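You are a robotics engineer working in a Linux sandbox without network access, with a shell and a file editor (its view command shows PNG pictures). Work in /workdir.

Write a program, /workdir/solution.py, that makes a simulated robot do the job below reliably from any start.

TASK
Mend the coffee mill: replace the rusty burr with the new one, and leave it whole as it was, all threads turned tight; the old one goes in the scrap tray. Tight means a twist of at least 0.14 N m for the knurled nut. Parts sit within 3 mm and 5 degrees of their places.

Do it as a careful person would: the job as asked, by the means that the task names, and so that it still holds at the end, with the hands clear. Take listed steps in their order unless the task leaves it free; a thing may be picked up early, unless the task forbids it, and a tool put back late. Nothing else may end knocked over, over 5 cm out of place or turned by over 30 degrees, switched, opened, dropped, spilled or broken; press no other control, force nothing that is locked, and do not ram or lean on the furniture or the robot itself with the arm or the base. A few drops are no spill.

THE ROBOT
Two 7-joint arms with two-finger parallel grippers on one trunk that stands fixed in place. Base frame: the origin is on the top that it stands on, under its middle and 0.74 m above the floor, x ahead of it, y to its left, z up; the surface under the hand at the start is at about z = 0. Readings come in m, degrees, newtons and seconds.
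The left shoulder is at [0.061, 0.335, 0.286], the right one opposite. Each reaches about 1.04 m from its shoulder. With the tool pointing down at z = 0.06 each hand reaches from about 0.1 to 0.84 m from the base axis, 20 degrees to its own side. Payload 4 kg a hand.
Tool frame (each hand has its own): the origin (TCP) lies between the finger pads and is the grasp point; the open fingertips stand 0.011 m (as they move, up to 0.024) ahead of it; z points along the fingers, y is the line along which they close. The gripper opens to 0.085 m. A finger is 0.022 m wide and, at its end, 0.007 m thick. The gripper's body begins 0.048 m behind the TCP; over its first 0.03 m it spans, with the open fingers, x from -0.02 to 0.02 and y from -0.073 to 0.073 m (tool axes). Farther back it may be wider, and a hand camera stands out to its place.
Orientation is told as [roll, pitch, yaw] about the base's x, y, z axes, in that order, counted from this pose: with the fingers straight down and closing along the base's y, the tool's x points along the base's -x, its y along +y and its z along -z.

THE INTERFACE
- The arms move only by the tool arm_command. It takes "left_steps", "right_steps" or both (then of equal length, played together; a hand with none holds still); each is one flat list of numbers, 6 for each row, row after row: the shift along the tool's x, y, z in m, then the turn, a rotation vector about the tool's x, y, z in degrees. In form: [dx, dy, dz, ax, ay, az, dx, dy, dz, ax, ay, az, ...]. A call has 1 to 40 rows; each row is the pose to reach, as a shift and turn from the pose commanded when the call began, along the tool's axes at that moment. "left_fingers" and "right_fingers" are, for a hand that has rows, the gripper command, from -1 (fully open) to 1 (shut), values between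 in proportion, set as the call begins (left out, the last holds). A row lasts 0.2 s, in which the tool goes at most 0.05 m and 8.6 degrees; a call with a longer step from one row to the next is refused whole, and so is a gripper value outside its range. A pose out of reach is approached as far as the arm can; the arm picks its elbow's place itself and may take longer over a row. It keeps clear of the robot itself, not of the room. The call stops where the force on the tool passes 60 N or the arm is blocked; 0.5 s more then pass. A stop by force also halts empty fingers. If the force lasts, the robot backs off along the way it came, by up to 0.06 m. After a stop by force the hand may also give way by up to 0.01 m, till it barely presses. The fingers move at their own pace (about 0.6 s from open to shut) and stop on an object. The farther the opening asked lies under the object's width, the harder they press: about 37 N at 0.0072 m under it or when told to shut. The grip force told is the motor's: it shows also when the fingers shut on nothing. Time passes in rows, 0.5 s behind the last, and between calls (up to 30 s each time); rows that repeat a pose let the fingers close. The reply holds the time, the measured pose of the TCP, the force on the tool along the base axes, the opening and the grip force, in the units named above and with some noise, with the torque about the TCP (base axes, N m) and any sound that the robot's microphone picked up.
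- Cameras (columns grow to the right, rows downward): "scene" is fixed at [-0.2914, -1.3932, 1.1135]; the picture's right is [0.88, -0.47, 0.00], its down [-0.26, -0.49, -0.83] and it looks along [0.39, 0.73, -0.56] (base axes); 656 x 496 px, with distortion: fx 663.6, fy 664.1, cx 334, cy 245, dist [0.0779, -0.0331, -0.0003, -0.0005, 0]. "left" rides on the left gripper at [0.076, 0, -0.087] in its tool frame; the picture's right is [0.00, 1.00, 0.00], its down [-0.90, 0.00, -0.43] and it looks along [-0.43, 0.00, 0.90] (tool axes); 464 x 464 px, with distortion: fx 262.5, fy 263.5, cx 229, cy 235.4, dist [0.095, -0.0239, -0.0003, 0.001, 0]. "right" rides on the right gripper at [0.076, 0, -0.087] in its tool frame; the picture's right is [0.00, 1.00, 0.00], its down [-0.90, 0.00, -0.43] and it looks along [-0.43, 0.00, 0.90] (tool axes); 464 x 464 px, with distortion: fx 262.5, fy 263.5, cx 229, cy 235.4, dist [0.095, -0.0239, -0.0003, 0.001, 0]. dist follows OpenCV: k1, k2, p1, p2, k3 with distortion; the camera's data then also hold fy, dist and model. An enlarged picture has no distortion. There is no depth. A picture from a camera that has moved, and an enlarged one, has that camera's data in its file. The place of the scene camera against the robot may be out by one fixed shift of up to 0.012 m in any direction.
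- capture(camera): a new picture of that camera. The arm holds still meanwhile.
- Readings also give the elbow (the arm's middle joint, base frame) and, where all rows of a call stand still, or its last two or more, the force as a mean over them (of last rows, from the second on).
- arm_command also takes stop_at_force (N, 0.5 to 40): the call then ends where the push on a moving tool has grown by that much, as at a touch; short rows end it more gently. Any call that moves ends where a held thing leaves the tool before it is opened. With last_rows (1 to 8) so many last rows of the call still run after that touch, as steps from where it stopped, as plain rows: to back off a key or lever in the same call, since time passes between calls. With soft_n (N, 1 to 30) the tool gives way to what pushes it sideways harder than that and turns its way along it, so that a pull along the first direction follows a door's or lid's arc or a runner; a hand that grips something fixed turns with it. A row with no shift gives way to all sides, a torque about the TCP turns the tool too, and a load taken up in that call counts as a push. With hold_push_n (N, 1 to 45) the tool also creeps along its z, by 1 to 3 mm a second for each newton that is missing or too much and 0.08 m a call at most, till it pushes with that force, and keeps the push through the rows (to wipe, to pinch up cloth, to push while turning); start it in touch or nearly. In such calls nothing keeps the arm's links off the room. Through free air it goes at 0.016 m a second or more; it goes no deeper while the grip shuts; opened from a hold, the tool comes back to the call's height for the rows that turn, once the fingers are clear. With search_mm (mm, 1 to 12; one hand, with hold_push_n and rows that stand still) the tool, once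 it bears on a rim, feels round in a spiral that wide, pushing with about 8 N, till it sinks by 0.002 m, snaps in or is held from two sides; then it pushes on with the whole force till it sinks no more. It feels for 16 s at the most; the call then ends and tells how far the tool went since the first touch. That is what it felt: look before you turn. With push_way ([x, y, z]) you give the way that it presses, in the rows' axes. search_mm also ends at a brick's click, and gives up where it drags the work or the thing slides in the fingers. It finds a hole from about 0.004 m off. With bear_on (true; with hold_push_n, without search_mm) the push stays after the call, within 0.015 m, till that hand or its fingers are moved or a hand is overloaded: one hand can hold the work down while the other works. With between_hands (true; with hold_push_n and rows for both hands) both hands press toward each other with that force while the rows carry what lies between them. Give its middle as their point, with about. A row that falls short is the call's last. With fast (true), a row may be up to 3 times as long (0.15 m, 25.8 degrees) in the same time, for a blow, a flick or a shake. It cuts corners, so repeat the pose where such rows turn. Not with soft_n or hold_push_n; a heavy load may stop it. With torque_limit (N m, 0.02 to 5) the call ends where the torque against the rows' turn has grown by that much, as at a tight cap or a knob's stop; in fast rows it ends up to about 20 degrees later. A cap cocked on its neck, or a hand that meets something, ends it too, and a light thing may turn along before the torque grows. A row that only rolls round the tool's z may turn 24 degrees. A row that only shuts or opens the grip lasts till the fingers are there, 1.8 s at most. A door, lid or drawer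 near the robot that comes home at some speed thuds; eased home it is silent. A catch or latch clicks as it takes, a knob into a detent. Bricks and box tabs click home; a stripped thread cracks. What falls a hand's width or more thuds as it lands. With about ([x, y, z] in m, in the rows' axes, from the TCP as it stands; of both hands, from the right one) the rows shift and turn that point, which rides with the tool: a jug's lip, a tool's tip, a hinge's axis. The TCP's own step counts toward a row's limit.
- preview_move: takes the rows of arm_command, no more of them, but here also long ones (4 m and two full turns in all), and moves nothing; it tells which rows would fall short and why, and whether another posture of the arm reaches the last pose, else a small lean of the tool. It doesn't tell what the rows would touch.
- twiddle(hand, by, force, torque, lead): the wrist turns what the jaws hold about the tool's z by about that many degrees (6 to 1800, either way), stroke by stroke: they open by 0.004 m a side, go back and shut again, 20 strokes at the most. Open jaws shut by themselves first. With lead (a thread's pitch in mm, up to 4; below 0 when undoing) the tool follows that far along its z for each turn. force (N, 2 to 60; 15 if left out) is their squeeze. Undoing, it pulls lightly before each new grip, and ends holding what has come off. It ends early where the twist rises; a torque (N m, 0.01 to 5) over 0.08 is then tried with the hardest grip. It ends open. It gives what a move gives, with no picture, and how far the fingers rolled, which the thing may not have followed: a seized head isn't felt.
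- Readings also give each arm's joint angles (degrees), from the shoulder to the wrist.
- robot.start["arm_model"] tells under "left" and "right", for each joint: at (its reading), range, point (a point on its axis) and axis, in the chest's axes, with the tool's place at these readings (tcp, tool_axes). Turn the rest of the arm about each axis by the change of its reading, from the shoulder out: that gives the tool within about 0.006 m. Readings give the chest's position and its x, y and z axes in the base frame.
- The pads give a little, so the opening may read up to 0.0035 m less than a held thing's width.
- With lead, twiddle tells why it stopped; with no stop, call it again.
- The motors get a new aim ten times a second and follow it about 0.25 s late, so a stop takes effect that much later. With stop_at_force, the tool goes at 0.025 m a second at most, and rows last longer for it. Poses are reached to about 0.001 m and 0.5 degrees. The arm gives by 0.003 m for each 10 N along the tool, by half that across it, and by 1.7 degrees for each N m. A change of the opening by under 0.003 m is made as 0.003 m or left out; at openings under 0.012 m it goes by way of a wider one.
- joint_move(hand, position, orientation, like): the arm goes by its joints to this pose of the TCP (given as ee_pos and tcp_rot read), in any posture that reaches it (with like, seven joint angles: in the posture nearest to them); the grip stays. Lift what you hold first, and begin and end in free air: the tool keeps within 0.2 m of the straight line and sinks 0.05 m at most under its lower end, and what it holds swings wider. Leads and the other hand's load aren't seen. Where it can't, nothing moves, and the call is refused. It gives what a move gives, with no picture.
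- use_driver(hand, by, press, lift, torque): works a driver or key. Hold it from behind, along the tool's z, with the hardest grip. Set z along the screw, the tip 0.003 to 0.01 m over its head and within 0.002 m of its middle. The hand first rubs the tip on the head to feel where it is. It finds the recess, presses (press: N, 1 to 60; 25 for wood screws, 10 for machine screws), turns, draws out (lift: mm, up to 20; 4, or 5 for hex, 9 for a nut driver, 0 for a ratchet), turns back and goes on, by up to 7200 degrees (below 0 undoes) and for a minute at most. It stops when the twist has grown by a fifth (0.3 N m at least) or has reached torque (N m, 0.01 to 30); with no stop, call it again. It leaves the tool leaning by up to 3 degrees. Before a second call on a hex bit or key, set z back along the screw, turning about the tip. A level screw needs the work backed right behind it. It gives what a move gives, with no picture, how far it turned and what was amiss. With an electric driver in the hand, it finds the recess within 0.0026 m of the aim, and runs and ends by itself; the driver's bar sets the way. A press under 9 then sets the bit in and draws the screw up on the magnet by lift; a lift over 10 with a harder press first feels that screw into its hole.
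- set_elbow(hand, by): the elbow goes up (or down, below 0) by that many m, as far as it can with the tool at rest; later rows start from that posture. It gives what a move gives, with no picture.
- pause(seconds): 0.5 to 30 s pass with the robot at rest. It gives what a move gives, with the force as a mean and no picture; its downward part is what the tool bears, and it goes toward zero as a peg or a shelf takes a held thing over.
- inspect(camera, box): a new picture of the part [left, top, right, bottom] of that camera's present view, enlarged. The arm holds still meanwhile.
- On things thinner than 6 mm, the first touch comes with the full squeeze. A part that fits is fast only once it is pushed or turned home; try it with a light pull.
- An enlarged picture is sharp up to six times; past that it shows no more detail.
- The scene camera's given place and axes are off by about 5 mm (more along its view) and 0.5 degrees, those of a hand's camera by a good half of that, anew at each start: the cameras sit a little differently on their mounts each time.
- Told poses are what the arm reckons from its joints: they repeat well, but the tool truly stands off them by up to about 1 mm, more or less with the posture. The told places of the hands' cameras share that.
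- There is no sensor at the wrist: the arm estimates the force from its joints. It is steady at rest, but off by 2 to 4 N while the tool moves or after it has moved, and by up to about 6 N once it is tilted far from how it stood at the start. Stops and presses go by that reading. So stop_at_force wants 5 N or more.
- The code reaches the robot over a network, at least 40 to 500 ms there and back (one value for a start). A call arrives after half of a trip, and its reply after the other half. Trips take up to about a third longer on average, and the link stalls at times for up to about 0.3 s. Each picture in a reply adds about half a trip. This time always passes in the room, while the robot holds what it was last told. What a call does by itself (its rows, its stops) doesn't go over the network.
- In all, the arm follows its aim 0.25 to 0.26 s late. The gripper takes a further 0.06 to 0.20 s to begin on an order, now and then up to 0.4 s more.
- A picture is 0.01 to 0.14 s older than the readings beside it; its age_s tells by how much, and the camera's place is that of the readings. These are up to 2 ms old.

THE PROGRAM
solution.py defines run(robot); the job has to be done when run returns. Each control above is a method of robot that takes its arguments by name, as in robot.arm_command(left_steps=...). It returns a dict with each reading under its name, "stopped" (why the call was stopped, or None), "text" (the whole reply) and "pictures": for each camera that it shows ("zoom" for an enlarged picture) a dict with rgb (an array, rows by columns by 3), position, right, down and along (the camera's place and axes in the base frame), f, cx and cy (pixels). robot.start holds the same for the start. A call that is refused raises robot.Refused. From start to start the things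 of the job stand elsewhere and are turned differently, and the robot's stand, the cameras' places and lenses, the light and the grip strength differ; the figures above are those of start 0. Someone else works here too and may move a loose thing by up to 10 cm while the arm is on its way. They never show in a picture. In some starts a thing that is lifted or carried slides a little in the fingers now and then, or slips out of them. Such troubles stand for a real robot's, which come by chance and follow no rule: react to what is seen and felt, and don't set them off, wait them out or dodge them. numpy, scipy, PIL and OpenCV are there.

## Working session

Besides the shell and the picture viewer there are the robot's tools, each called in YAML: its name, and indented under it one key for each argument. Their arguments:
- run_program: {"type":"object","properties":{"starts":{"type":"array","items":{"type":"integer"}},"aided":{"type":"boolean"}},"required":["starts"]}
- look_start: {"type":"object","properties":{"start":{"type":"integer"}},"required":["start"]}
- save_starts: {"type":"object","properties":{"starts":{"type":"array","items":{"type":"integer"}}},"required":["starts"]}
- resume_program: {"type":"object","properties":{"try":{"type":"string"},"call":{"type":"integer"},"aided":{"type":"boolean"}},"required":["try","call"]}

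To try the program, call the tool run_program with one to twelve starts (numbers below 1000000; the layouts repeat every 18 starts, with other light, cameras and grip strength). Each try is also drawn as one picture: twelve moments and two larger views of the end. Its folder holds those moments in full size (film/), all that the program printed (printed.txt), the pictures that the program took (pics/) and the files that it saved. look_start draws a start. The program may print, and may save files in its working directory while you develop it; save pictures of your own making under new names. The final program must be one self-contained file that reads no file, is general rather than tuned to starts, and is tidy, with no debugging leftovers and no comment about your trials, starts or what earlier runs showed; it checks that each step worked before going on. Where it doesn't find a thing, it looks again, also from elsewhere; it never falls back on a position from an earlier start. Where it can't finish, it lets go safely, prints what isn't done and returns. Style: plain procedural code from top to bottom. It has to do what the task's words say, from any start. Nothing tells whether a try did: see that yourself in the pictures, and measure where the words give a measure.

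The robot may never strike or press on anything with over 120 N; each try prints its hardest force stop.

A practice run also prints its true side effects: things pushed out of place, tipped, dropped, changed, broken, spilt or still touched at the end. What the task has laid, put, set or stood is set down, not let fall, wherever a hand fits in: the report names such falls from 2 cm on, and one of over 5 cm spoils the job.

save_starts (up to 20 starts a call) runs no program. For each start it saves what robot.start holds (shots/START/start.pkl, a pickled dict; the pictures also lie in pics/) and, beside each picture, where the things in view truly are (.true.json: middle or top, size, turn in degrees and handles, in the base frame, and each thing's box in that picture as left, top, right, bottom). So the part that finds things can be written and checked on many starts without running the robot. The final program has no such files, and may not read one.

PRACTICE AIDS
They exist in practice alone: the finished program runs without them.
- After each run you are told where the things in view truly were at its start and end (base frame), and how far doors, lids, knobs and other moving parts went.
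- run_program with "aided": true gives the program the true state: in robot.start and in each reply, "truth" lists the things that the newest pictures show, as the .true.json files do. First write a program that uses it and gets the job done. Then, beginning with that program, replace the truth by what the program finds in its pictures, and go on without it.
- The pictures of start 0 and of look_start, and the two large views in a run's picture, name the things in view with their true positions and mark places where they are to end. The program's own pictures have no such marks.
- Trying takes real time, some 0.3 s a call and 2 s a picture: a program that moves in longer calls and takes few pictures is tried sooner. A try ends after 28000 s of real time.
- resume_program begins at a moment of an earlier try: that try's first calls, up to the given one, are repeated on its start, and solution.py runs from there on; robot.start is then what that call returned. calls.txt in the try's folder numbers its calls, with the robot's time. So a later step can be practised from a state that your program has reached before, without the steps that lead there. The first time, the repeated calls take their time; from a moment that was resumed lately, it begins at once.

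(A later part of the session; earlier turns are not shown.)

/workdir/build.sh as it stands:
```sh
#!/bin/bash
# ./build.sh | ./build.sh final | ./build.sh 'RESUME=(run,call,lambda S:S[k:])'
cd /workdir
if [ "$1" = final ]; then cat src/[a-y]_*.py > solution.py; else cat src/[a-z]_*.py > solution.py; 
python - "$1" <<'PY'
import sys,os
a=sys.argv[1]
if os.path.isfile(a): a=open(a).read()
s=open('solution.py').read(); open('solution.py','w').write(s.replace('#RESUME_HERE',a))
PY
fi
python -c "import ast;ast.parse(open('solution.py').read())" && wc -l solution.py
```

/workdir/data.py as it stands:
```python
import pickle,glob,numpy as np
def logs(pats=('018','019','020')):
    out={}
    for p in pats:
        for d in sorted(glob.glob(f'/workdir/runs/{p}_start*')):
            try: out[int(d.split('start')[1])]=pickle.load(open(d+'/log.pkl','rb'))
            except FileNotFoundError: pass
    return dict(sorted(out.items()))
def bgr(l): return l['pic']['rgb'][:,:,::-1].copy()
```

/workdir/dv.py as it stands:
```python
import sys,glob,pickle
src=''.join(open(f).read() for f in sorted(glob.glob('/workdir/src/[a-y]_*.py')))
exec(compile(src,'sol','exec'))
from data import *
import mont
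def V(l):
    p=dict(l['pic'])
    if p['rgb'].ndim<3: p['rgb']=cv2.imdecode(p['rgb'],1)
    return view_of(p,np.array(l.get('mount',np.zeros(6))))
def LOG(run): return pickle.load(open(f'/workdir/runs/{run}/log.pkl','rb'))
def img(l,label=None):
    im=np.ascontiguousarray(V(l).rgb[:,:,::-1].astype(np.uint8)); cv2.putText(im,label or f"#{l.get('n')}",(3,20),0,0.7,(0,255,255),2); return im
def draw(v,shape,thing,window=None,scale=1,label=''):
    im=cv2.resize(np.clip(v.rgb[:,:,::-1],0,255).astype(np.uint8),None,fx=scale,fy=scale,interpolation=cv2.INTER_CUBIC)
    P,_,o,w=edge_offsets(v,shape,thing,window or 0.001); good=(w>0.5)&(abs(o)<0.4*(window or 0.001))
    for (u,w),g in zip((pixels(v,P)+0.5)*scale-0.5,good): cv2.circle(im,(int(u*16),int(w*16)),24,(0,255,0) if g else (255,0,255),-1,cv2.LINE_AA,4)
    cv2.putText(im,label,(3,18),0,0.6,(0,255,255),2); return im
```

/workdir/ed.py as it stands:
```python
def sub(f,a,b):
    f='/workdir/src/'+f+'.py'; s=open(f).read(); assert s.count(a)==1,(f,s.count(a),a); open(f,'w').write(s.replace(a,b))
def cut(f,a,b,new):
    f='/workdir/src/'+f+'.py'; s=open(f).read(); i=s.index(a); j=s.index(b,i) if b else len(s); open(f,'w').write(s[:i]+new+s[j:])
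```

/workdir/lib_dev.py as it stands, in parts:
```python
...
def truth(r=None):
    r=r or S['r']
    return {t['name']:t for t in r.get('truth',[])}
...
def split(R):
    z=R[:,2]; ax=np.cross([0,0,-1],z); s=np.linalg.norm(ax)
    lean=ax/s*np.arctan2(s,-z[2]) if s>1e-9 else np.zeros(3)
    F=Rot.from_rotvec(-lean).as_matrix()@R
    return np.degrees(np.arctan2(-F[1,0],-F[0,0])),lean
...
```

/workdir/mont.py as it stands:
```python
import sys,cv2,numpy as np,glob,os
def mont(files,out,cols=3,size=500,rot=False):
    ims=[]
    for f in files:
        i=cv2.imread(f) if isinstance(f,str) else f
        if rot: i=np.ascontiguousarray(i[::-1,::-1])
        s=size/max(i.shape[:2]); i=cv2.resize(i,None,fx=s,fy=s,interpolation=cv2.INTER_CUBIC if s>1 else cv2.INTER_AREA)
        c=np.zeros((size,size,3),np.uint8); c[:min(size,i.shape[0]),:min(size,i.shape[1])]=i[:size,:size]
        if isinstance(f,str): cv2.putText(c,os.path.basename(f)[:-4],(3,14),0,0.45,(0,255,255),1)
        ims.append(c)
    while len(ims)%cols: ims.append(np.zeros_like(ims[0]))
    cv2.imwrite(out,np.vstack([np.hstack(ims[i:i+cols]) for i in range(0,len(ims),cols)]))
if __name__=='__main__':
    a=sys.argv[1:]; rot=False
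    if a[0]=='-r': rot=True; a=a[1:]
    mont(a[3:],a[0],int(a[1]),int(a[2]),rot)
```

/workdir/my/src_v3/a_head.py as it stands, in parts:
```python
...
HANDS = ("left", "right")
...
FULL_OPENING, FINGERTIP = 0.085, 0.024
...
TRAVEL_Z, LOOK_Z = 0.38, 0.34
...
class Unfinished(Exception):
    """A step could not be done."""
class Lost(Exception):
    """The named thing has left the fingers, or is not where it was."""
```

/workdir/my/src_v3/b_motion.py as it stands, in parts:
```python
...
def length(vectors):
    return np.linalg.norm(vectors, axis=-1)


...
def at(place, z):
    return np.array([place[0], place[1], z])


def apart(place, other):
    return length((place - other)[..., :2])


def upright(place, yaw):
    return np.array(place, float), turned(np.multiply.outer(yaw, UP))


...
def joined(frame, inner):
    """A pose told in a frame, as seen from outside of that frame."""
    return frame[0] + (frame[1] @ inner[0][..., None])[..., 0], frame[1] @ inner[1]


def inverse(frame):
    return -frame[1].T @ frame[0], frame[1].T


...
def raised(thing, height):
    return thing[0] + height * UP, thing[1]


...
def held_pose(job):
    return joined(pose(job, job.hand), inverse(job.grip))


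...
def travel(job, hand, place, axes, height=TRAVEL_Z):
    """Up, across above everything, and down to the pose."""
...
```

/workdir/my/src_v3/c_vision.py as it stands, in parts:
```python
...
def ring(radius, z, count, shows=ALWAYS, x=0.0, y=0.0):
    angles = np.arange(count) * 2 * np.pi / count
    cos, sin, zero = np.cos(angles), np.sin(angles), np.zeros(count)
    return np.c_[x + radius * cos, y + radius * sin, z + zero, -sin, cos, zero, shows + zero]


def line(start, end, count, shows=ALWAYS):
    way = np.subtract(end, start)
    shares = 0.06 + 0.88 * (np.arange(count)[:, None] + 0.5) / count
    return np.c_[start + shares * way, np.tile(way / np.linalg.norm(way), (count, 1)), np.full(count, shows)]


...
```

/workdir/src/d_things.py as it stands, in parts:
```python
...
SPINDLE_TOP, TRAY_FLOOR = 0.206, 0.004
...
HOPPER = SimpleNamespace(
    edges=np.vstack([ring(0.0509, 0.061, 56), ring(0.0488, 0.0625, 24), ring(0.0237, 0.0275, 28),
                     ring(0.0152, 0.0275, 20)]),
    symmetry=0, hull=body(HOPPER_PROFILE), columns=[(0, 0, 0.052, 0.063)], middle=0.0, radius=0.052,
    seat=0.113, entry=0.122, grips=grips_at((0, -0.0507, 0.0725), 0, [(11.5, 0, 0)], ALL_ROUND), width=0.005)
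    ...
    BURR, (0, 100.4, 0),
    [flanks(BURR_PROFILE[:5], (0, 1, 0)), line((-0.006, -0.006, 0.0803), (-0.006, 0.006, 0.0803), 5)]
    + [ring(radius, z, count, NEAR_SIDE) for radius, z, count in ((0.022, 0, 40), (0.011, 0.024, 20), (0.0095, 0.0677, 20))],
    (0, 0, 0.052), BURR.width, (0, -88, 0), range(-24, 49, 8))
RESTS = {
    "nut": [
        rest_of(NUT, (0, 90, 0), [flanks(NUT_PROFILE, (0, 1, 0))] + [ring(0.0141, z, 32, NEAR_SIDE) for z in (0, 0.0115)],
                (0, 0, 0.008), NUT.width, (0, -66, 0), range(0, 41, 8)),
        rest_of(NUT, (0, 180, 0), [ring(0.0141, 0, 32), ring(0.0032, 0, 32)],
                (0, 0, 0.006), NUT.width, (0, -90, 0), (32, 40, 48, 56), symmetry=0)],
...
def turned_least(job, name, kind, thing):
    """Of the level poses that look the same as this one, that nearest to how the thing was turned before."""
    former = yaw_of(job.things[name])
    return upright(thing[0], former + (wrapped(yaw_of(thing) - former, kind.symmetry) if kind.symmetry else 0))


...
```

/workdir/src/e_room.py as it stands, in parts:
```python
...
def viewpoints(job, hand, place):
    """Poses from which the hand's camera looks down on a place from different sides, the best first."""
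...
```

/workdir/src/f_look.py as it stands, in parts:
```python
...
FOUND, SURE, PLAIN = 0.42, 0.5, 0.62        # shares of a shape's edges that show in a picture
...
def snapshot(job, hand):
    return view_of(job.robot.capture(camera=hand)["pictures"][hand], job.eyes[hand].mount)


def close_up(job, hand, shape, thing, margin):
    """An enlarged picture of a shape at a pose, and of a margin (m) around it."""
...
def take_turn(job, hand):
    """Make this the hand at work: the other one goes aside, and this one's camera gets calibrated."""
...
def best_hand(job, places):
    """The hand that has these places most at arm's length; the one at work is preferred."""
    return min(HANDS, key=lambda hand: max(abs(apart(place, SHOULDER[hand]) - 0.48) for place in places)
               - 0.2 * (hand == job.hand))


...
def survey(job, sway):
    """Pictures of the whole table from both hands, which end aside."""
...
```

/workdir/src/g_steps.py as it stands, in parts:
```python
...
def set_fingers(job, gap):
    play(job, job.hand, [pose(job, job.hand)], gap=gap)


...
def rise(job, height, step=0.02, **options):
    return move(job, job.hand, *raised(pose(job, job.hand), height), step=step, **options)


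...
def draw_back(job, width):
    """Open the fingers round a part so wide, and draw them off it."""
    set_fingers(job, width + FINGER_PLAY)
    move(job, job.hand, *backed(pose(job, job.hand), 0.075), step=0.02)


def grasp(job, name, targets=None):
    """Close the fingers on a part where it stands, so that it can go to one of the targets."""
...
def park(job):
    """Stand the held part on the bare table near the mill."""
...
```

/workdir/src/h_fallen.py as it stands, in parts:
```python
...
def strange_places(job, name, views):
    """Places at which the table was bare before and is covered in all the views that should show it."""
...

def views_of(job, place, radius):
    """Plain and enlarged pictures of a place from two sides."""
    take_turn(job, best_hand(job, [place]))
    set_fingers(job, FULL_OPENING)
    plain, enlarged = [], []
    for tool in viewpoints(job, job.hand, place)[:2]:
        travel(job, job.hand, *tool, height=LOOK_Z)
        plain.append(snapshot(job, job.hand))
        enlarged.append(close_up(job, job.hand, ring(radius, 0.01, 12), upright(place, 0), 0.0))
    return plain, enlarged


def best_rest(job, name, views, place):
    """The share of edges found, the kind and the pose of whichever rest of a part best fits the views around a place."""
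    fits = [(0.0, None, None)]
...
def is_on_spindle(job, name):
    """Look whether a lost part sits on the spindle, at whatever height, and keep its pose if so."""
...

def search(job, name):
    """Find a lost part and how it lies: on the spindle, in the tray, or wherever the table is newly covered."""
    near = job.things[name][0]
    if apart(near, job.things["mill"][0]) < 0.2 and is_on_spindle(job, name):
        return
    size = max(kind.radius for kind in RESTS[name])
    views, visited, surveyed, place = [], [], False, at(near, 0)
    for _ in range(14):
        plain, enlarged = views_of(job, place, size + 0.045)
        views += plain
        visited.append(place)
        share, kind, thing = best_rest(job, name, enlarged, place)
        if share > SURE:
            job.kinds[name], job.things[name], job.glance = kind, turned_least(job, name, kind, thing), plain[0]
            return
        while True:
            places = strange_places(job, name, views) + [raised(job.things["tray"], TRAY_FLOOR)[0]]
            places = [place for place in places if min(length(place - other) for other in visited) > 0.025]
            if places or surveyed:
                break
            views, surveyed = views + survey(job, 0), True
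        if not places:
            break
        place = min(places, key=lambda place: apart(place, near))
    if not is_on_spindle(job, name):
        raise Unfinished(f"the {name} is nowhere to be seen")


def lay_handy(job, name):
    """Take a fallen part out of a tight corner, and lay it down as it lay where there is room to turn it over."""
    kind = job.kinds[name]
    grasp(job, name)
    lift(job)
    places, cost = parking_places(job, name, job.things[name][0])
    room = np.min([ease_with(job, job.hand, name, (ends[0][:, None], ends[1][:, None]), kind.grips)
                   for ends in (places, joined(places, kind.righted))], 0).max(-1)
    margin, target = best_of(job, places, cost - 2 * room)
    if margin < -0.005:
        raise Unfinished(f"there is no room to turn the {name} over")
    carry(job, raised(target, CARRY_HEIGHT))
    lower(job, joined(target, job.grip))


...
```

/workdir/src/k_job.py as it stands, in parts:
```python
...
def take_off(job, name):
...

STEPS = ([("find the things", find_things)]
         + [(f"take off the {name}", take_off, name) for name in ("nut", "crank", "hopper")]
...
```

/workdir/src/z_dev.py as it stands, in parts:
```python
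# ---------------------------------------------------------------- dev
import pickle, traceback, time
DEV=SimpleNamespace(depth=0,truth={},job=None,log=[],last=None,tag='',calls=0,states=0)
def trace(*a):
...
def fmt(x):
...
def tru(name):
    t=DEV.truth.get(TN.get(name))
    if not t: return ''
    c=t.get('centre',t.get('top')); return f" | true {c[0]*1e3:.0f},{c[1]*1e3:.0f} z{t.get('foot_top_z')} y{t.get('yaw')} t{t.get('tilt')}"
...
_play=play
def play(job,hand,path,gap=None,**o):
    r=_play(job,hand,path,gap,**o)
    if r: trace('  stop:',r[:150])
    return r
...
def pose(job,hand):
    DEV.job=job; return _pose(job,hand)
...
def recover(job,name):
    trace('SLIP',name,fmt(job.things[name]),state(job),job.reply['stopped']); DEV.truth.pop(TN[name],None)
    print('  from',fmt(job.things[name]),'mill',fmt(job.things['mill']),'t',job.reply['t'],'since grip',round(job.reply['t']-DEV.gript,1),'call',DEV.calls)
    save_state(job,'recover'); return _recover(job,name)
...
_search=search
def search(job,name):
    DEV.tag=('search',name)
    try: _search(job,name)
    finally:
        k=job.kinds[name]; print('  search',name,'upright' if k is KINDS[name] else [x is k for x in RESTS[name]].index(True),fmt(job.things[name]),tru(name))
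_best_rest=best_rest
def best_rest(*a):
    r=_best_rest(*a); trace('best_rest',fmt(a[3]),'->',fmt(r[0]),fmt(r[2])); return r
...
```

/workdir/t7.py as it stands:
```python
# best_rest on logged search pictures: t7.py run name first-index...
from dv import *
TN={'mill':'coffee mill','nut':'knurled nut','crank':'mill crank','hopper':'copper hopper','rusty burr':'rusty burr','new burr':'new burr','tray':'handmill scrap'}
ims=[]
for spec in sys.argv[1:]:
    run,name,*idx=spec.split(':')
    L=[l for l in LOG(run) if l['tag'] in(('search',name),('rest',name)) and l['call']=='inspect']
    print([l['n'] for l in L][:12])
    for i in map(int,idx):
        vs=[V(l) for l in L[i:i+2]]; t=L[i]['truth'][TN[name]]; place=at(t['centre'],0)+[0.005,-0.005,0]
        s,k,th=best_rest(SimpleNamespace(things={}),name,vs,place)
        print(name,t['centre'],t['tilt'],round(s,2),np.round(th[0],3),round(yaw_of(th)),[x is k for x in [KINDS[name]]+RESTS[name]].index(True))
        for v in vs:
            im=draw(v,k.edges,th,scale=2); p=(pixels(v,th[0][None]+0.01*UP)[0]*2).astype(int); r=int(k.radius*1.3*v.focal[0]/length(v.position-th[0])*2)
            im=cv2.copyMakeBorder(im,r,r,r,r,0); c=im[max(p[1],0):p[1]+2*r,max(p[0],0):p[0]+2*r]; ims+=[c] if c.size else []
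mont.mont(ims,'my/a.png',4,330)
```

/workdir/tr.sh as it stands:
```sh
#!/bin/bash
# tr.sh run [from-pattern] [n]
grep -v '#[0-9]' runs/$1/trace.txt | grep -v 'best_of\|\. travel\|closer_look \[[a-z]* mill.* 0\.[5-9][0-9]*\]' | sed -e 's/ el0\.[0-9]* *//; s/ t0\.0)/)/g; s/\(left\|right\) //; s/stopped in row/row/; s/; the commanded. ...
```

View /workdir/my/a.png

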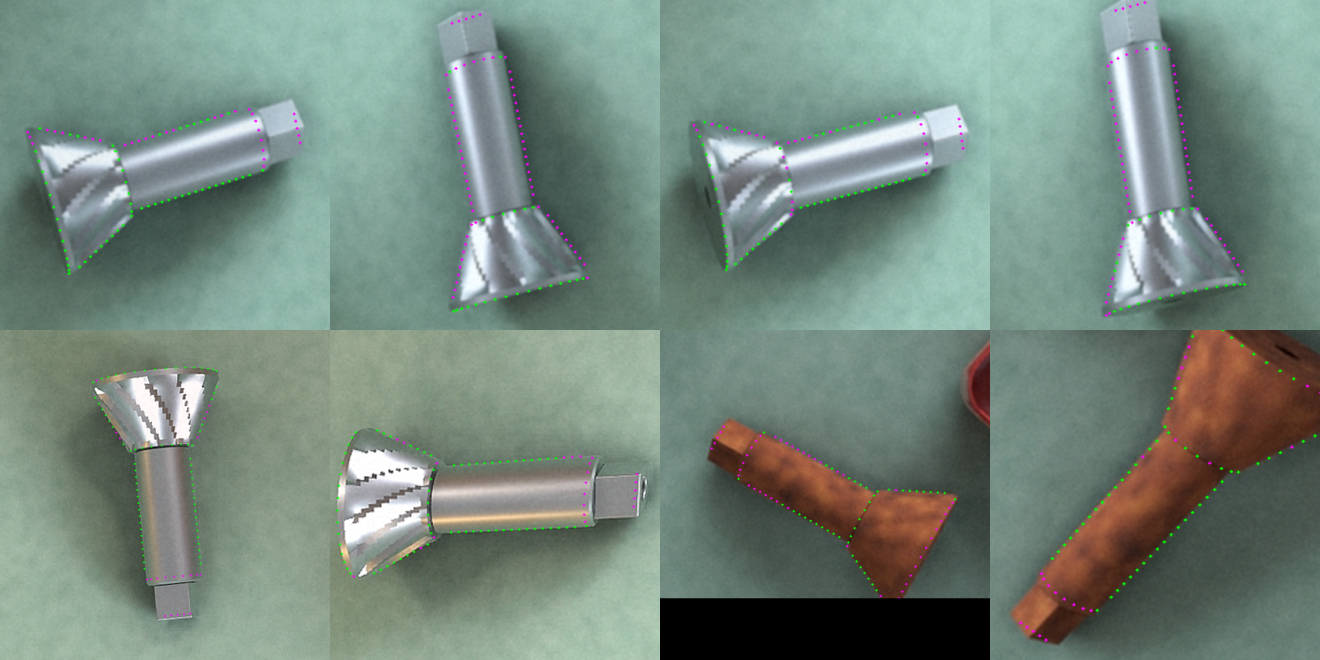

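```bash
cd /workdir && python - <<'E'
from ed import *
sub('d_things','line((-0.006, -0.006, 0.0803), (-0.006, 0.006, 0.0803), 5)]','line((-0.006, -0.006, 0.082), (-0.006, 0.006, 0.082), 5)]')
sub('d_things','(0.011, 0.024, 20), (0.0095, 0.0677, 20))]','(0.011, 0.024, 20), (0.0095, 0.0695, 20))]')
cut('h_fallen','def search(','def lay_handy(','''def search(job, name):
    """Find a lost part and how it lies: on the spindle, in the tray, or wherever the table is newly covered."""
    near = job.things[name][0]
    if apart(near, job.things["mill"][0]) < 0.2 and is_on_spindle(job, name):
        return
    size = max(kind.radius for kind in RESTS[name])
    views, visited, fits, surveyed, place = [], [], [], False, at(near, 0)
    while place is not None and len(visited) < 14:
        plain, enlarged = views_of(job, place, size + 0.045)
        views += plain
        visited.append(place)
        fits.append((*best_rest(job, name, enlarged, place), plain[0]))
        share, kind, thing, glance = max(fits, key=lambda fit: fit[0])
        if share > (SURE if len(visited) < 4 else FOUND):
            job.kinds[name], job.things[name], job.glance = kind, turned_least(job, name, kind, thing), glance
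            return
        while True:
            places = strange_places(job, name, views) + [raised(job.things["tray"], TRAY_FLOOR)[0]]
            places = [place for place in places if min(length(place - other) for other in visited) > 0.025]
            if places or surveyed:
                break
            views, surveyed = views + survey(job, 0), True
        place = min(places, key=lambda place: apart(place, near), default=None)
    if not is_on_spindle(job, name):
        raise Unfinished(f"the {name} is nowhere to be seen")


''')
E
python t7.py "032_start8:new burr:2:4" "024_start5:new burr:0" "025_start2:rusty burr:0" "024_start5:nut:0" "023_start12:crank:0"; ./build.sh 'RESUME=("runs/031_start8",274,lambda S:[("r",lambda j:recover(j,"new burr"))]+S[5:6])'
```

```text
[1, 3, 12, 14, 16, 18, 20, 22, 24, 26, 28, 30]
new burr [0.593, 0.04, 0.015] 99 0.55 [0.59  0.041 0.   ] -39 1
new burr [0.593, 0.04, 0.015] 99 0.52 [0.59  0.041 0.   ] -39 1
[22, 24, 26]
new burr [1.022, 0.274, 0.014] 100 0.86 [1.024 0.273 0.   ] -178 1
[53, 55]
rusty burr [0.684, 0.053, 0.015] 99 0.66 [0.686 0.05  0.   ] 93 1
[11, 13, 15]
nut [0.26, -0.372, 0.009] 180 0.99 [ 0.259 -0.373  0.   ] 0 2
[55, 57, 59]
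crank [0.371, -0.447, 0.013] 82 0.78 [ 0.373 -0.447  0.   ] 18 1
1682 solution.py
```

resume_program:
  try: "runs/031_start8"
  call: 274
  aided: true

```text
start 8: the program ran to its end; ended at 477 s after 36 calls; force stops 0; side effects: none; picture: runs/033_start8/film.png
truly, at the start (base frame, m): coffee mill middle [0.183, -0.076, 0.103], turned -143.0 degrees; grounds drawer middle [0.172, -0.062, 0.044], turned -143.0 degrees; new burr middle [0.067, 0.101, 0.041], turned 81.0 degrees; copper hopper middle [0.183, -0.076, 0.144], turned -143.0 degrees; mill crank middle [0.147, -0.102, 0.201], turned -143.0 degrees; knurled nut middle [0.183, -0.076, 0.205], turned -143.0 degrees; rusty burr middle [0.183, -0.076, 0.154], turned -143.0 degrees; handmill scrap top [0.74, -0.08, 0.004], turned -10.0 degrees; leaflet middle [0.42, -0.152, 0.133], turned -82.0 degrees; stoneware weight middle [0.295, 0.303, 0.013], turned -90.0 degrees
truly, at the end (base frame, m): coffee mill middle [0.183, -0.076, 0.103], turned -143.0 degrees; grounds drawer middle [0.172, -0.062, 0.044], turned -143.0 degrees; new burr middle [0.183, -0.077, 0.154], turned 127.0 degrees; copper hopper middle [0.329, 0.16, 0.031], turned -139.0 degrees; mill crank middle [0.229, -0.281, 0.019], turned -140.0 degrees; knurled nut middle [0.229, 0.098, 0.009], turned 133.0 degrees; rusty burr middle [0.739, -0.079, 0.045], turned -98.0 degrees; leaflet middle [0.42, -0.152, 0.133], turned -82.0 degrees
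  from P(116.8,72.1,107.9 y3.9 t1.0) mill P(183.8,-76.2,0.0 y36.6 t0.0) t 432.6 since grip 432.6 call 274
  search new burr upright P(182.7,-75.8,114.8 y22.4 t0.0)  | true 183,-76 z[0.113, 0.195] y111.0 t0
The mill is mended; its nut took a twist of 0.00 N m.
```

```bash
cd /workdir && cut -c1-190 runs/033_start8/trace.txt | head -20; sed -n '270,282p' runs/033_start8/calls.txt; sed -n '270,282p' runs/032_start8/calls.txt;  sed -n '270,278p' runs/031_start8/calls.txt
```

```text
STATE 274 ('<lambda>', ())
SLIP new burr P(116.8,72.1,107.9 y3.9 t1.0)  t=432.6 r T(183.6,-76.9,315.8 y-94 l16.1) F[1.0, 2.4, -2.9] o0.0187 g37.5 el0.70 None
STATE 274 recover
> is_on_spindle [new burr]
  . travel [right [0.164, -0.117, 0.34] arr] -> None  t=438.3 r T(164.0,-117.4,340.1 y-116 l0.1) F[1.0, 2.1, -0.8] o0.085 g0.1 el0.70 
    #0 capture
    #1 inspect
  . travel [right [0.143, -0.057, 0.34] arr] -> None  t=444.4 r T(143.3,-56.7,340.3 y155 l0.1) F[1.0, -0.6, -0.3] o0.085 g0.0 el0.71 
    #2 capture
    #3 inspect
    #4 inspect
  . closer_look [right mill P(183.8,-76.2,0.0 y36.6 t0.0)] -> [P(182.7,-76.2,0.0 y36.7 t0.0) 0.9014]   | true 183,-76 z[0.0, 0.206] y-143.0 t0
< is_on_spindle  -> True  t=444.4 r T(143.3,-56.7,340.3 y155 l0.1) F[1.0, -0.6, -0.3] o0.085 g0.0 el0.71 
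STATE 284 ('put_back', ('new burr',))
> grasp [new burr [arr arr]]
  . travel [right [0.183, -0.076, 0.34] arr] -> None  t=452.6 r T(182.4,-75.8,340.0 y-117 l0.1) F[-0.4, -0.5, -1.6] o0.085 g0.0 el0.71 
    #5 capture
    #6 inspect
  . closer_look [right mill P(182.7,-76.2,0.0 y36.7 t0.0)] -> [P(182.7,-76.1,0.0 y36.7 t0.0) 0.8547]   | true 183,-76 z[0.0, 0.206] y-143.0 t0
    #7 inspect
270 426.9 s arm_command
271 428.1 s arm_command
272 428.2 s inspect
273 429.8 s arm_command
274 432.6 s arm_command
275 433.8 s arm_command
276 435.2 s arm_command
277 436.4 s arm_command
278 438.3 s joint_move
279 438.4 s capture
280 438.5 s inspect
281 444.4 s joint_move
282 444.5 s capture
270 426.9 s arm_command
271 428.1 s arm_command
272 428.2 s inspect
273 429.8 s arm_command
274 431.2 s arm_command
275 432.2 s arm_command
276 433.6 s arm_command
277 434.9 s arm_command
278 436.3 s arm_command
279 438.8 s joint_move
280 438.9 s capture
281 439.1 s inspect
282 444.9 s joint_move
270 426.9 s arm_command
271 428.1 s arm_command
272 428.2 s inspect
273 429.8 s arm_command
274 431.2 s arm_command
275 432.2 s arm_command
276 433.5 s arm_command
277 434.9 s arm_command
278 436.1 s arm_command
```

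```bash
cd /workdir && grep ' 490\.\| 489\.' runs/032_start8/calls.txt; cat > my/exp4.py <<'E'
def go(job):
    job.things['new burr']=upright((0.59,0.04,0),-40); recover(job,'new burr')
RESUME=("runs/031_start8",274,lambda S:[("r",go)]+S[5:6])
E
./build.sh my/exp4.py
```

```text
306 489.1 s arm_command
307 490.9 s arm_command
1685 solution.py
```

resume_program:
  try: "runs/032_start8"
  call: 307
  aided: true

```text
start 8: the program crashed; ended at 609 s after 54 calls; force stops 0; side effects: none; picture: runs/034_start8/film.png
truly, at the start (base frame, m): coffee mill middle [0.183, -0.076, 0.103], turned -143.0 degrees; grounds drawer middle [0.172, -0.062, 0.044], turned -143.0 degrees; new burr middle [0.067, 0.101, 0.041], turned 81.0 degrees; copper hopper middle [0.183, -0.076, 0.144], turned -143.0 degrees; mill crank middle [0.147, -0.102, 0.201], turned -143.0 degrees; knurled nut middle [0.183, -0.076, 0.205], turned -143.0 degrees; rusty burr middle [0.183, -0.076, 0.154], turned -143.0 degrees; handmill scrap top [0.74, -0.08, 0.004], turned -10.0 degrees; leaflet middle [0.42, -0.152, 0.133], turned -82.0 degrees; stoneware weight middle [0.295, 0.303, 0.013], turned -90.0 degrees
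truly, at the end (base frame, m): coffee mill middle [0.183, -0.076, 0.103], turned -143.0 degrees; grounds drawer middle [0.172, -0.062, 0.044], turned -143.0 degrees; new burr middle [0.183, -0.076, 0.154], turned 111.0 degrees; copper hopper middle [0.329, 0.16, 0.031], turned -139.0 degrees; mill crank middle [0.229, -0.281, 0.019], turned -140.0 degrees; knurled nut middle [0.229, 0.098, 0.009], turned 133.0 degrees; rusty burr middle [0.739, -0.079, 0.045], turned -98.0 degrees; jar of red cabbage middle [0.245, 0.51, 0.07], turned -90.0 degrees; screw lid middle [0.205, 0.375, 0.022], turned -90.0 degrees; grommet middle [0.32, 0.623, 0.036], turned -90.0 degrees; press grid middle [0.31, 0.39, 0.016], turned -90.0 degrees; leaflet middle [0.479, 0.63, 0.133], turned -90.0 degrees; airlock cup middle [0.32, 0.674, 0.049], turned -90.0 degrees; stoneware weight middle [0.295, 0.303, 0.013], turned -90.0 degrees; drying rest middle [0.255, 0.65, 0.017], turned -90.0 degrees; sealing ring middle [0.21, 0.65, 0.019], turned -90.0 degrees
  from P(590.0,40.0,0.0 y-40.0 t0.0) mill P(183.8,-76.2,0.0 y36.6 t0.0) t 492.9 since grip 492.9 call 274
  search new burr upright P(590.0,40.0,0.0 y-40.0 t0.0)  | true 183,-76 z[0.113, 0.195] y111.0 t0
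Traceback (most recent call last):
  File "solution.py", line 1683, in run
    try: _run(Spy(robot))
         ~~~~^^^^^^^^^^^^
  File "solution.py", line 1558, in run
    do_step(job, step, *arguments)
    ~~~~~~~^^^^^^^^^^^^^^^^^^^^^^^
  File "solution.py", line 1646, in do_step
    save_state(job,(step.__name__,a)); return _do_step(job,step,*a)
                                              ~~~~~~~~^^^^^^^^^^^^^
  File "solution.py", line 1532, in do_step
    return step(job, *arguments)
  File "solution.py", line 1669, in go
    job.things['new burr']=upright((0.59,0.04,0),-40); recover(job,'new burr')
                                                       ~~~~~~~^^^^^^^^^^^^^^^^
  File "solution.py", line 1651, in recover
    save_state(job,'recover'); return _recover(job,name)
                                      ~~~~~~~~^^^^^^^^^^
  File "solution.py", line 1411, in recover
    search(job, name)
    ~~~~~~^^^^^^^^^^^
  File "solution.py", line 1659, in search
    try: _search(job,name)
         ~~~~~~~^^^^^^^^^^
  File "solution.py", line 1354, in search
    fits.append((*best_rest(job, name, enlarged, place), plain[0]))
                                                         ~~~~~^^^
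IndexError: list index out of range
```

```bash
cd /workdir && ./tr.sh 034_start8 "best_rest" 40 | grep -v strange
```

```text
best_rest [0.59, 0.04, 0.0] -> 0.0386 P(630.6,14.9,0.0 y117.9)
best_rest [0.62, 0.13, 0.0] -> 0.2152 P(607.4,170.0,0.0 y-91.1)
best_rest [0.741, -0.08, 0.004] -> 0.2390 P(697.8,-58.8,4.0 y82.2)
best_rest [0.49, 0.42, 0.0] -> 0.2004 P(513.6,426.1,0.0 y178.7)
best_rest [0.41, 0.06, 0.0] -> 0.2227 P(432.3,70.2,0.0 y-169.5)
best_rest [0.25, 0.36, 0.0] -> 0.2327 P(291.4,390.4,0.0 y14.4)
best_rest [0.31, 0.42, 0.0] -> 0.3175 P(301.3,391.1,0.0 y24.0)
best_rest [0.05, 0.03, 0.0] -> 0.0000 None
cpu 16.805837433999997
```

```bash
cd /workdir && python - <<'E'
from ed import *
sub('h_fallen','''            places = [place for place in places if min(length(place - other) for other in visited) > 0.025]
''','''            places = [place for place in places if min(length(place - other) for other in visited) > 0.025
                      and any(viewpoints(job, hand, place) for hand in HANDS)]
''')
cut('h_fallen','def views_of(','def best_rest(','''def views_of(job, place, radius):
    """Plain and enlarged pictures of a place, from two sides if a hand can get there."""
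    preferred = best_hand(job, [place])
    take_turn(job, max(HANDS, key=lambda hand: min(len(viewpoints(job, hand, place)), 2) + 0.5 * (hand == preferred)))
    set_fingers(job, FULL_OPENING)
    plain, enlarged = [], []
    for tool in viewpoints(job, job.hand, place)[:2] or [pose(job, job.hand)]:
        travel(job, job.hand, *tool, height=LOOK_Z)
        plain.append(snapshot(job, job.hand))
        enlarged.append(close_up(job, job.hand, ring(radius, 0.01, 12), upright(place, 0), 0.0))
    return plain, enlarged


''')
sub('z_dev','''    r=_play(job,hand,path,gap,**o)
''','''    if INJECT and job.held and not o and gap is None and len(path)>3 and sys._getframe(1).f_code.co_name in('carry','move') and not any(f.name in('undo_nut','set_down','recover','put_on') and (f.name!='put_on' or sys._getframe(1).f_code.co_name!='carry') for f in traceback.extract_stack()):
        if not DEV.rng: DEV.rng=np.random.default_rng(int(abs(job.robot.start['left_ee_pos'][0])*1e4)+SEED)
        for k,t in enumerate(path[:-1]):
            if length(joined(t,inverse(job.grip))[0]-job.things[job.held][0])>0.025 and DEV.rng.random()<INJECT*(2 if job.held in('nut','crank','new burr') else 0.5):
                if k: _play(job,hand,path[:k])
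                name=job.held; job.held=None
                _play(job,hand,path[k:k+2],gap=job.kinds[name].width+0.012); job.held=name; job.things[name]=held_pose(job); job.held=None
                job.reply=job.robot.pause(seconds=1); print('INJECTED',end=''); raise Lost(name)
    r=_play(job,hand,path,gap,**o)
''')
sub('z_dev','import pickle, traceback, time','import pickle, traceback, time, sys\nINJECT=0; SEED=0')
sub('z_dev',"calls=0,states=0)","calls=0,states=0,rng=None)")
sub('z_dev','''    print('  from',fmt(job.things[name]),'mill',fmt(job.things['mill']),'t',job.reply['t'],'since grip',round(job.reply['t']-DEV.gript,1),'call',DEV.calls)''',
'''    print('  from',np.round(job.things[name][0]*1e3).astype(int),'call',DEV.calls)''')
sub('z_dev',"fmt(job.things[name]),tru(name))\n_best","np.round(job.things[name][0]*1e3).astype(int),tru(name))\n_best")
E
./build.sh 'INJECT=0.008'
```

```text
1693 solution.py
```

run_program:
  starts: [0,1,4,5,6,9,11,13]
  aided: true

```text
start 0: the program ran to its end; ended at 700 s after 459 calls; force stops 0; side effects: none; picture: runs/035_start0/film.png
truly, at the start (base frame, m): coffee mill middle [0.306, -0.002, 0.103], turned -112.0 degrees; grounds drawer middle [0.289, 0.004, 0.044], turned -112.0 degrees; new burr middle [0.2, 0.155, 0.041], turned -74.0 degrees; copper hopper middle [0.306, -0.002, 0.144], turned -112.0 degrees; mill crank middle [0.29, -0.043, 0.201], turned -112.0 degrees; knurled nut middle [0.306, -0.002, 0.205], turned -112.0 degrees; rusty burr middle [0.306, -0.002, 0.154], turned -112.0 degrees; leaflet middle [0.537, -0.244, 0.133], turned -85.0 degrees; stoneware weight middle [0.345, 0.253, 0.013], turned -90.0 degrees; screw lid middle [0.255, 0.325, 0.022],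 turned -90.0 degrees
truly, at the end (base frame, m): coffee mill middle [0.306, -0.002, 0.103], turned -112.0 degrees; grounds drawer middle [0.29, 0.004, 0.044], turned -112.0 degrees; new burr middle [0.307, -0.002, 0.154], turned -111.0 degrees; copper hopper middle [0.307, -0.002, 0.144], turned -111.0 degrees; mill crank middle [0.29, -0.042, 0.201], turned -113.0 degrees; knurled nut middle [0.306, -0.002, 0.205], turned 123.0 degrees
The mill is mended; its nut took a twist of 0.24 N m.

start 1: the program ran to its end; ended at 576 s after 250 calls; force stops 0; side effects: handmill worn was dropped, not set down; picture: runs/035_start1/film.png
truly, at the start (base frame, m): coffee mill middle [0.311, 0.001, 0.103], turned -82.0 degrees; grounds drawer middle [0.293, -0.001, 0.044], turned -82.0 degrees; new burr middle [0.24, 0.166, 0.041], turned 53.0 degrees; copper hopper middle [0.311, 0.001, 0.144], turned -82.0 degrees; mill crank middle [0.317, -0.042, 0.201], turned -82.0 degrees; knurled nut middle [0.311, 0.001, 0.205], turned -82.0 degrees; rusty burr middle [0.311, 0.001, 0.154], turned -82.0 degrees; leaflet middle [0.564, -0.208, 0.133], turned -100.0 degrees; stoneware weight middle [0.345, 0.253, 0.013], turned -90.0 degrees; screw lid middle [0.255, 0.325, 0.022], turned -90.0 degrees; press grid middle [0.36, 0.34, 0.016], turned -90.0 degrees
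truly, at the end (base frame, m): coffee mill middle [0.311, 0.001, 0.103], turned -82.0 degrees; grounds drawer middle [0.293, -0.001, 0.044], turned -82.0 degrees; new burr middle [0.24, 0.166, 0.041], turned 53.0 degrees; copper hopper middle [0.152, 0.019, 0.031], turned -138.0 degrees; mill crank middle [0.365, -0.237, 0.019], turned -139.0 degrees; rusty burr middle [0.818, -0.071, 0.014], turned -106.0 degrees
INJECTEDThe crank has slipped away; looking for it.
  from [ 309 -130  141] call 124
  search crank 1 [ 338 -133    0]  | true 339,-133 z[-0.004, 0.03] y-128.0 t82
  search crank upright [ 397 -209    0]  | true 365,-237 z[0.0, 0.038] y-139.0 t0
INJECTEDThe rusty burr has slipped away; looking for it.
  from [ 752 -105  189] call 223
  search rusty burr 0 [820 -68   0]  | true 818,-71 z[-0.02, 0.048] y-106.0 t100
Stopped: no hand can get at the rusty burr. Not done: put the rusty burr in the scrap tray; put on the new burr; put on the hopper; put on the crank; put on the nut and turn it tight; check the mill; take the hand away.

start 4: the program ran to its end; ended at 346 s after 156 calls; force stops 0; side effects: none; picture: runs/035_start4/film.png
truly, at the start (base frame, m): coffee mill middle [0.161, 0.084, 0.103], turned -123.0 degrees; grounds drawer middle [0.146, 0.094, 0.044], turned -123.0 degrees; new burr middle [0.299, -0.022, 0.041], turned -102.0 degrees; copper hopper middle [0.161, 0.084, 0.144], turned -123.0 degrees; mill crank middle [0.138, 0.047, 0.201], turned -123.0 degrees; knurled nut middle [0.161, 0.084, 0.205], turned -123.0 degrees; rusty burr middle [0.161, 0.084, 0.154], turned -123.0 degrees; handmill scrap top [0.79, -0.03, 0.004], turned -10.0 degrees; leaflet middle [0.471, -0.127, 0.133], turned -90.0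 degrees; stoneware weight middle [0.345, 0.353, 0.013], turned -90.0 degrees; screw lid middle [0.255, 0.425, 0.022], turned -90.0 degrees
truly, at the end (base frame, m): coffee mill middle [0.161, 0.084, 0.103], turned -123.0 degrees; grounds drawer middle [0.146, 0.094, 0.044], turned -123.0 degrees; new burr middle [0.299, -0.022, 0.041], turned -102.0 degrees; copper hopper middle [0.161, 0.085, 0.144], turned -123.0 degrees; mill crank middle [0.137, 0.047, 0.199], turned -122.0 degrees; knurled nut middle [0.181, 0.098, 0.152], turned 155.0 degrees; rusty burr middle [0.161, 0.084, 0.154], turned -122.0 degrees
INJECTEDThe nut has slipped away; looking for it.
  from [210 135 215] call 102
  search nut 0 [391  40   0]  | true 181,98 z[0.132, 0.171] y155.0 t138
Stopped: no hand can get at the nut. Not done: take off the nut; take off the crank; take off the hopper; put the rusty burr in the scrap tray; put on the new burr; put on the hopper; put on the crank; put on the nut and turn it tight; check the mill; take the hand away.

start 5: the program ran to its end; ended at 580 s after 272 calls; force stops 0; side effects: none; picture: runs/035_start5/film.png
truly, at the start (base frame, m): coffee mill middle [0.626, 0.467, 0.103], turned 153.0 degrees; grounds drawer middle [0.634, 0.483, 0.044], turned 153.0 degrees; new burr middle [0.791, 0.491, 0.041], turned 40.0 degrees; copper hopper middle [0.626, 0.467, 0.144], turned 153.0 degrees; mill crank middle [0.587, 0.487, 0.201], turned 153.0 degrees; knurled nut middle [0.626, 0.467, 0.205], turned 153.0 degrees; rusty burr middle [0.626, 0.467, 0.154], turned 153.0 degrees; handmill scrap top [0.233, 0.064, 0.004], turned -145.0 degrees; leaflet middle [0.363, 0.237, 0.133], turned 140.0 degrees;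 orange t-shirt middle [0.512, -0.168, 0.036], its own corners (two of the hem, then the upper outer ends) [[0.459, -0.227, 0.005], [0.505, -0.171, 0.005], [0.616, -0.203, 0.005], [0.419, -0.153, 0.005]], the middle of its top edge [0.588, -0.125, 0.009], 20% lying open; enamel basin middle [0.516, -0.177, 0.04], turned -45.0 degrees
truly, at the end (base frame, m): coffee mill middle [0.626, 0.467, 0.103], turned 153.0 degrees; grounds drawer middle [0.634, 0.483, 0.044], turned 153.0 degrees; new burr middle [0.791, 0.491, 0.041], turned 40.0 degrees; copper hopper middle [0.69, 0.224, 0.031], turned -155.0 degrees; mill crank middle [0.55, 0.32, 0.019], turned 140.0 degrees; knurled nut middle [0.491, 0.579, 0.009], turned 53.0 degrees; rusty burr middle [0.755, 0.21, 0.015], turned 149.0 degrees; handmill scrap top [0.233, 0.064, 0.004], turned -145.0 degrees
The rusty burr has slipped away; looking for it.
  from [605  38 233] call 163
  search rusty burr upright [605  56   0]  | true 606,57 z[0.0, 0.082] y134.0 t0
The rusty burr has slipped away; looking for it.
  from [605  55  41] call 183
  search rusty burr upright [606  54   0]  | true 607,55 z[0.0, 0.082] y136.0 t0
The rusty burr has slipped away; looking for it.
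  from [482  29 339] call 206
  search rusty burr 0 [754 208   0]  | true 755,210 z[-0.023, 0.052] y149.0 t99
Stopped: no hand can get at the rusty burr. Not done: put the rusty burr in the scrap tray; put on the new burr; put on the hopper; put on the crank; put on the nut and turn it tight; check the mill; take the hand away.

start 6: the program ran to its end; ended at 675 s after 426 calls; force stops 0; side effects: none; picture: runs/035_start6/film.png
truly, at the start (base frame, m): coffee mill middle [0.202, -0.056, 0.103], turned -93.0 degrees; grounds drawer middle [0.184, -0.055, 0.044], turned -93.0 degrees; new burr middle [0.196, 0.175, 0.041], turned 7.0 degrees; copper hopper middle [0.202, -0.056, 0.144], turned -93.0 degrees; mill crank middle [0.199, -0.1, 0.201], turned -93.0 degrees; knurled nut middle [0.202, -0.056, 0.205], turned -93.0 degrees; rusty burr middle [0.202, -0.056, 0.154], turned -93.0 degrees; handmill scrap top [0.79, -0.03, 0.004], turned -10.0 degrees; leaflet middle [0.566, -0.067, 0.133], turned -97.0 degrees
truly, at the end (base frame, m): coffee mill middle [0.202, -0.056, 0.103], turned -93.0 degrees; grounds drawer middle [0.184, -0.055, 0.044], turned -93.0 degrees; new burr middle [0.202, -0.056, 0.154], turned -2.0 degrees; copper hopper middle [0.202, -0.055, 0.144], turned -92.0 degrees; mill crank middle [0.199, -0.099, 0.201], turned -94.0 degrees; knurled nut middle [0.202, -0.056, 0.205], turned 81.0 degrees; rusty burr middle [0.791, -0.029, 0.045], turned -74.0 degrees; handmill scrap top [0.79, -0.03, 0.004], turned -10.0 degrees
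The mill is mended; its nut took a twist of 0.18 N m.

start 9: the program ran to its end; ended at 696 s after 421 calls; force stops 0; side effects: none; picture: runs/035_start9/film.png
truly, at the start (base frame, m): coffee mill middle [0.231, -0.046, 0.103], turned -133.0 degrees; grounds drawer middle [0.218, -0.034, 0.044], turned -133.0 degrees; new burr middle [0.128, 0.125, 0.041], turned -48.0 degrees; copper hopper middle [0.231, -0.046, 0.144], turned -133.0 degrees; mill crank middle [0.201, -0.078, 0.201], turned -133.0 degrees; knurled nut middle [0.231, -0.046, 0.205], turned -133.0 degrees; rusty burr middle [0.231, -0.046, 0.154], turned -133.0 degrees; leaflet middle [0.508, -0.171, 0.133], turned -89.0 degrees; stoneware weight middle [0.295, 0.303, 0.013], turned -90.0 degrees
truly, at the end (base frame, m): coffee mill middle [0.231, -0.046, 0.103], turned -133.0 degrees; grounds drawer middle [0.218, -0.034, 0.044], turned -133.0 degrees; new burr middle [0.231, -0.047, 0.154], turned -44.0 degrees; copper hopper middle [0.232, -0.046, 0.144], turned -133.0 degrees; mill crank middle [0.2, -0.077, 0.201], turned -135.0 degrees; knurled nut middle [0.231, -0.046, 0.205], turned 31.0 degrees
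INJECTEDThe rusty burr has slipped away; looking for it.
  from [432 114 116] call 165
  search rusty burr upright [392  65   0]  | true 392,66 z[0.0, 0.082] y-149.0 t0
The mill is mended; its nut took a twist of 0.25 N m.

start 11: the program ran to its end; ended at 646 s after 406 calls; force stops 0; side effects: none; picture: runs/035_start11/film.png
truly, at the start (base frame, m): coffee mill middle [0.643, 0.433, 0.103], turned 144.0 degrees; grounds drawer middle [0.654, 0.447, 0.044], turned 144.0 degrees; new burr middle [0.812, 0.235, 0.041], turned -164.0 degrees; copper hopper middle [0.643, 0.433, 0.144], turned 144.0 degrees; mill crank middle [0.608, 0.459, 0.201], turned 144.0 degrees; knurled nut middle [0.643, 0.433, 0.205], turned 144.0 degrees; rusty burr middle [0.643, 0.433, 0.154], turned 144.0 degrees; handmill scrap top [0.233, 0.064, 0.004], turned -145.0 degrees; leaflet middle [0.32, 0.353, 0.133], turned 140.0 degrees; scrap tray middle [0.233, 0.064, 0.014], turned -145.0 degrees; orange t-shirt middle [0.512, -0.168, 0.036], its own corners (two of the hem, then the upper outer ends) [[0.459, -0.227, 0.005], [0.505, -0.171, 0.005], [0.616, -0.203, 0.005], [0.419, -0.153, 0.005]], the middle of its top edge [0.588, -0.125, 0.009], 20% lying open; enamel basin middle [0.516, -0.177, 0.04], turned -45.0 degrees
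truly, at the end (base frame, m): coffee mill middle [0.643, 0.433, 0.103], turned 144.0 degrees; grounds drawer middle [0.654, 0.447, 0.044], turned 144.0 degrees; new burr middle [0.644, 0.433, 0.154], turned -127.0 degrees; copper hopper middle [0.644, 0.433, 0.144], turned 146.0 degrees; mill crank middle [0.61, 0.46, 0.201], turned 141.0 degrees; knurled nut middle [0.643, 0.433, 0.205], turned 35.0 degrees; rusty burr middle [0.234, 0.063, 0.045], turned 126.0 degrees; handmill scrap top [0.233, 0.064, 0.004], turned -145.0 degrees
INJECTEDThe rusty burr has slipped away; looking for it.
  from [643 433 231] call 170
  search rusty burr upright [643 432 113]  | true 644,432 z[0.113, 0.195] y129.0 t0
The mill is mended; its nut took a twist of 0.25 N m.

start 13: the program ran to its end; ended at 764 s after 527 calls; force stops 0; side effects: none; picture: runs/035_start13/film.png
truly, at the start (base frame, m): coffee mill middle [0.228, -0.067, 0.103], turned -92.0 degrees; grounds drawer middle [0.21, -0.066, 0.044], turned -92.0 degrees; new burr middle [0.281, 0.076, 0.041], turned 91.0 degrees; copper hopper middle [0.228, -0.067, 0.144], turned -92.0 degrees; mill crank middle [0.226, -0.111, 0.201], turned -92.0 degrees; knurled nut middle [0.228, -0.067, 0.205], turned -92.0 degrees; rusty burr middle [0.228, -0.067, 0.154], turned -92.0 degrees; handmill scrap top [0.79, -0.13, 0.004], turned -10.0 degrees; leaflet middle [0.47, -0.254, 0.133], turned -82.0 degrees
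truly, at the end (base frame, m): coffee mill middle [0.228, -0.067, 0.103], turned -92.0 degrees; grounds drawer middle [0.21, -0.066, 0.044], turned -92.0 degrees; new burr middle [0.228, -0.067, 0.154], turned 89.0 degrees; copper hopper middle [0.229, -0.067, 0.144], turned -92.0 degrees; mill crank middle [0.226, -0.11, 0.201], turned -93.0 degrees; knurled nut middle [0.228, -0.067, 0.205], turned 124.0 degrees; rusty burr middle [0.791, -0.13, 0.045], turned -83.0 degrees
The hopper has slipped away; looking for it.
  from [229 -65 169] call 142
  search hopper upright [228 -67 112]  | true 227,-67 z[0.113, 0.176] y-88.0 t0
The nut has slipped away; looking for it.
  from [192  99  41] call 308
  search nut upright [190  99   0]  | true 190,100 z[0.0, 0.018] y126.0 t0
The nut has slipped away; looking for it.
  from [191 101  41] call 355
  search nut upright [192  98   0]  | true 192,99 z[0.0, 0.018] y126.0 t0
The mill is mended; its nut took a twist of 0.42 N m.
```

```bash
cd /workdir && cat > t15.py <<'E'
# show logged pictures: run:n,n ...
from dv import *
ims=[]
for spec in sys.argv[1:]:
    run,idx=spec.split(':'); L=LOG(run); ims+=[img(L[int(i)],run[4:]+' '+i) for i in idx.split(',')]
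mont.mont(ims,'my/a.png',min(len(ims),4),330)
E
grep -n 'best_rest' runs/035_start4/trace.txt | cut -c1-90; python t15.py 035_start1:-1,-3 035_start5:-1,-3 035_start4:$(grep -A6 '> is_on_spindle' runs/035_start4/trace.txt | grep -o '#[0-9]* inspect' | head -2 | tr -dc '0-9\n' | paste -sd,),-1,-3
```

```text
113:best_rest [0.21, 0.135, 0.0] -> 0.3661 P(237.1,105.7,0.0 y-123.5 t0.0)
121:best_rest [0.37, 0.0, 0.0] -> 0.4853 P(390.7,40.0,0.0 y-6.3 t0.0)
129:best_rest [0.31, 0.36, 0.0] -> 0.3041 P(343.9,354.2,0.0 y0.0 t0.0)
161:best_rest [0.21, 0.42, 0.0] -> 0.2786 P(249.5,425.8,0.0 y-114.5 t0.0)
```

View /workdir/my/a.png

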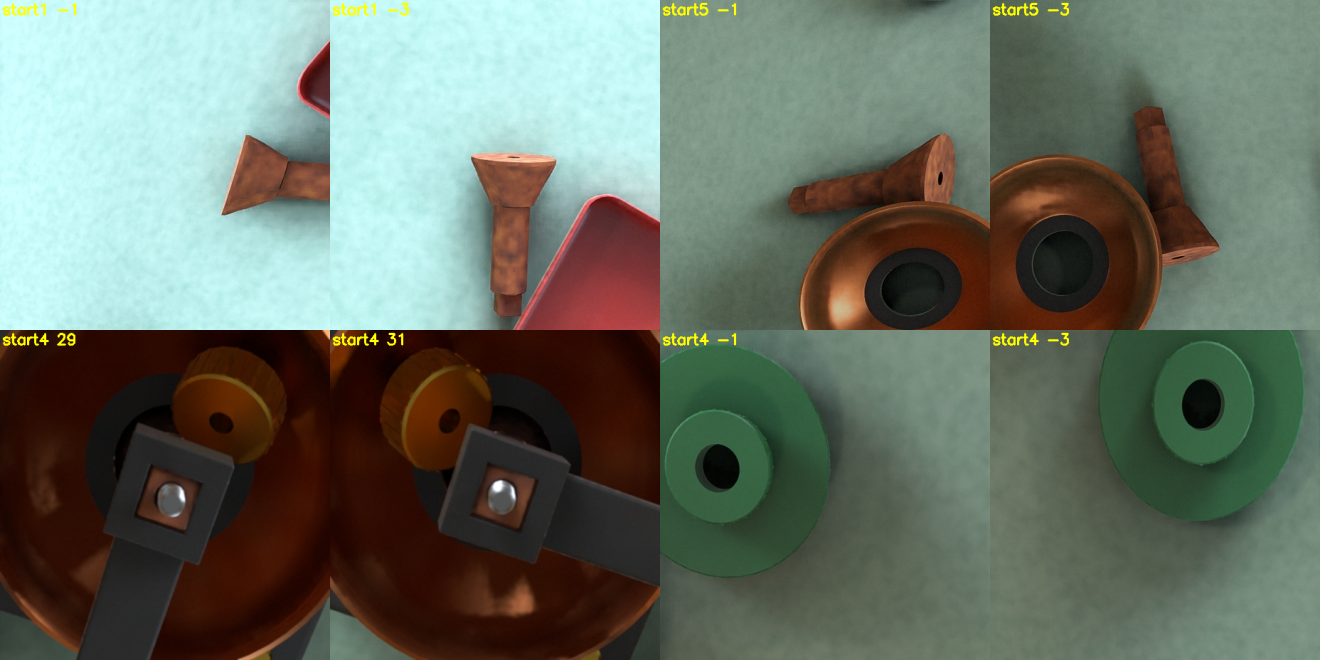

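```bash
cd /workdir && cat > my/exp5.py <<'E'
def look(job,tag):
    snapshot(job,job.hand); t=DEV.truth.get('knurled nut'); print(tag,t and (t['centre'],t['tilt']))
def go(job):
    job.mounted.discard('nut'); del job.things['nut']; draw_back(job,0.03)
    take_off(job,'crank'); grasp(job,'hopper'); look(job,'gripped')
    for i in range(6): rise(job,0.02,step=0.01); look(job,f'up{i}')
    job.mounted.discard('hopper'); park(job); look(job,'parked')
    close_up(job,job.hand,HOPPER.edges,job.things['hopper'],0.01)
RESUME=("runs/035_start4",102,lambda S:[("r",go)])
E
./build.sh my/exp5.py
```

```text
1702 solution.py
```

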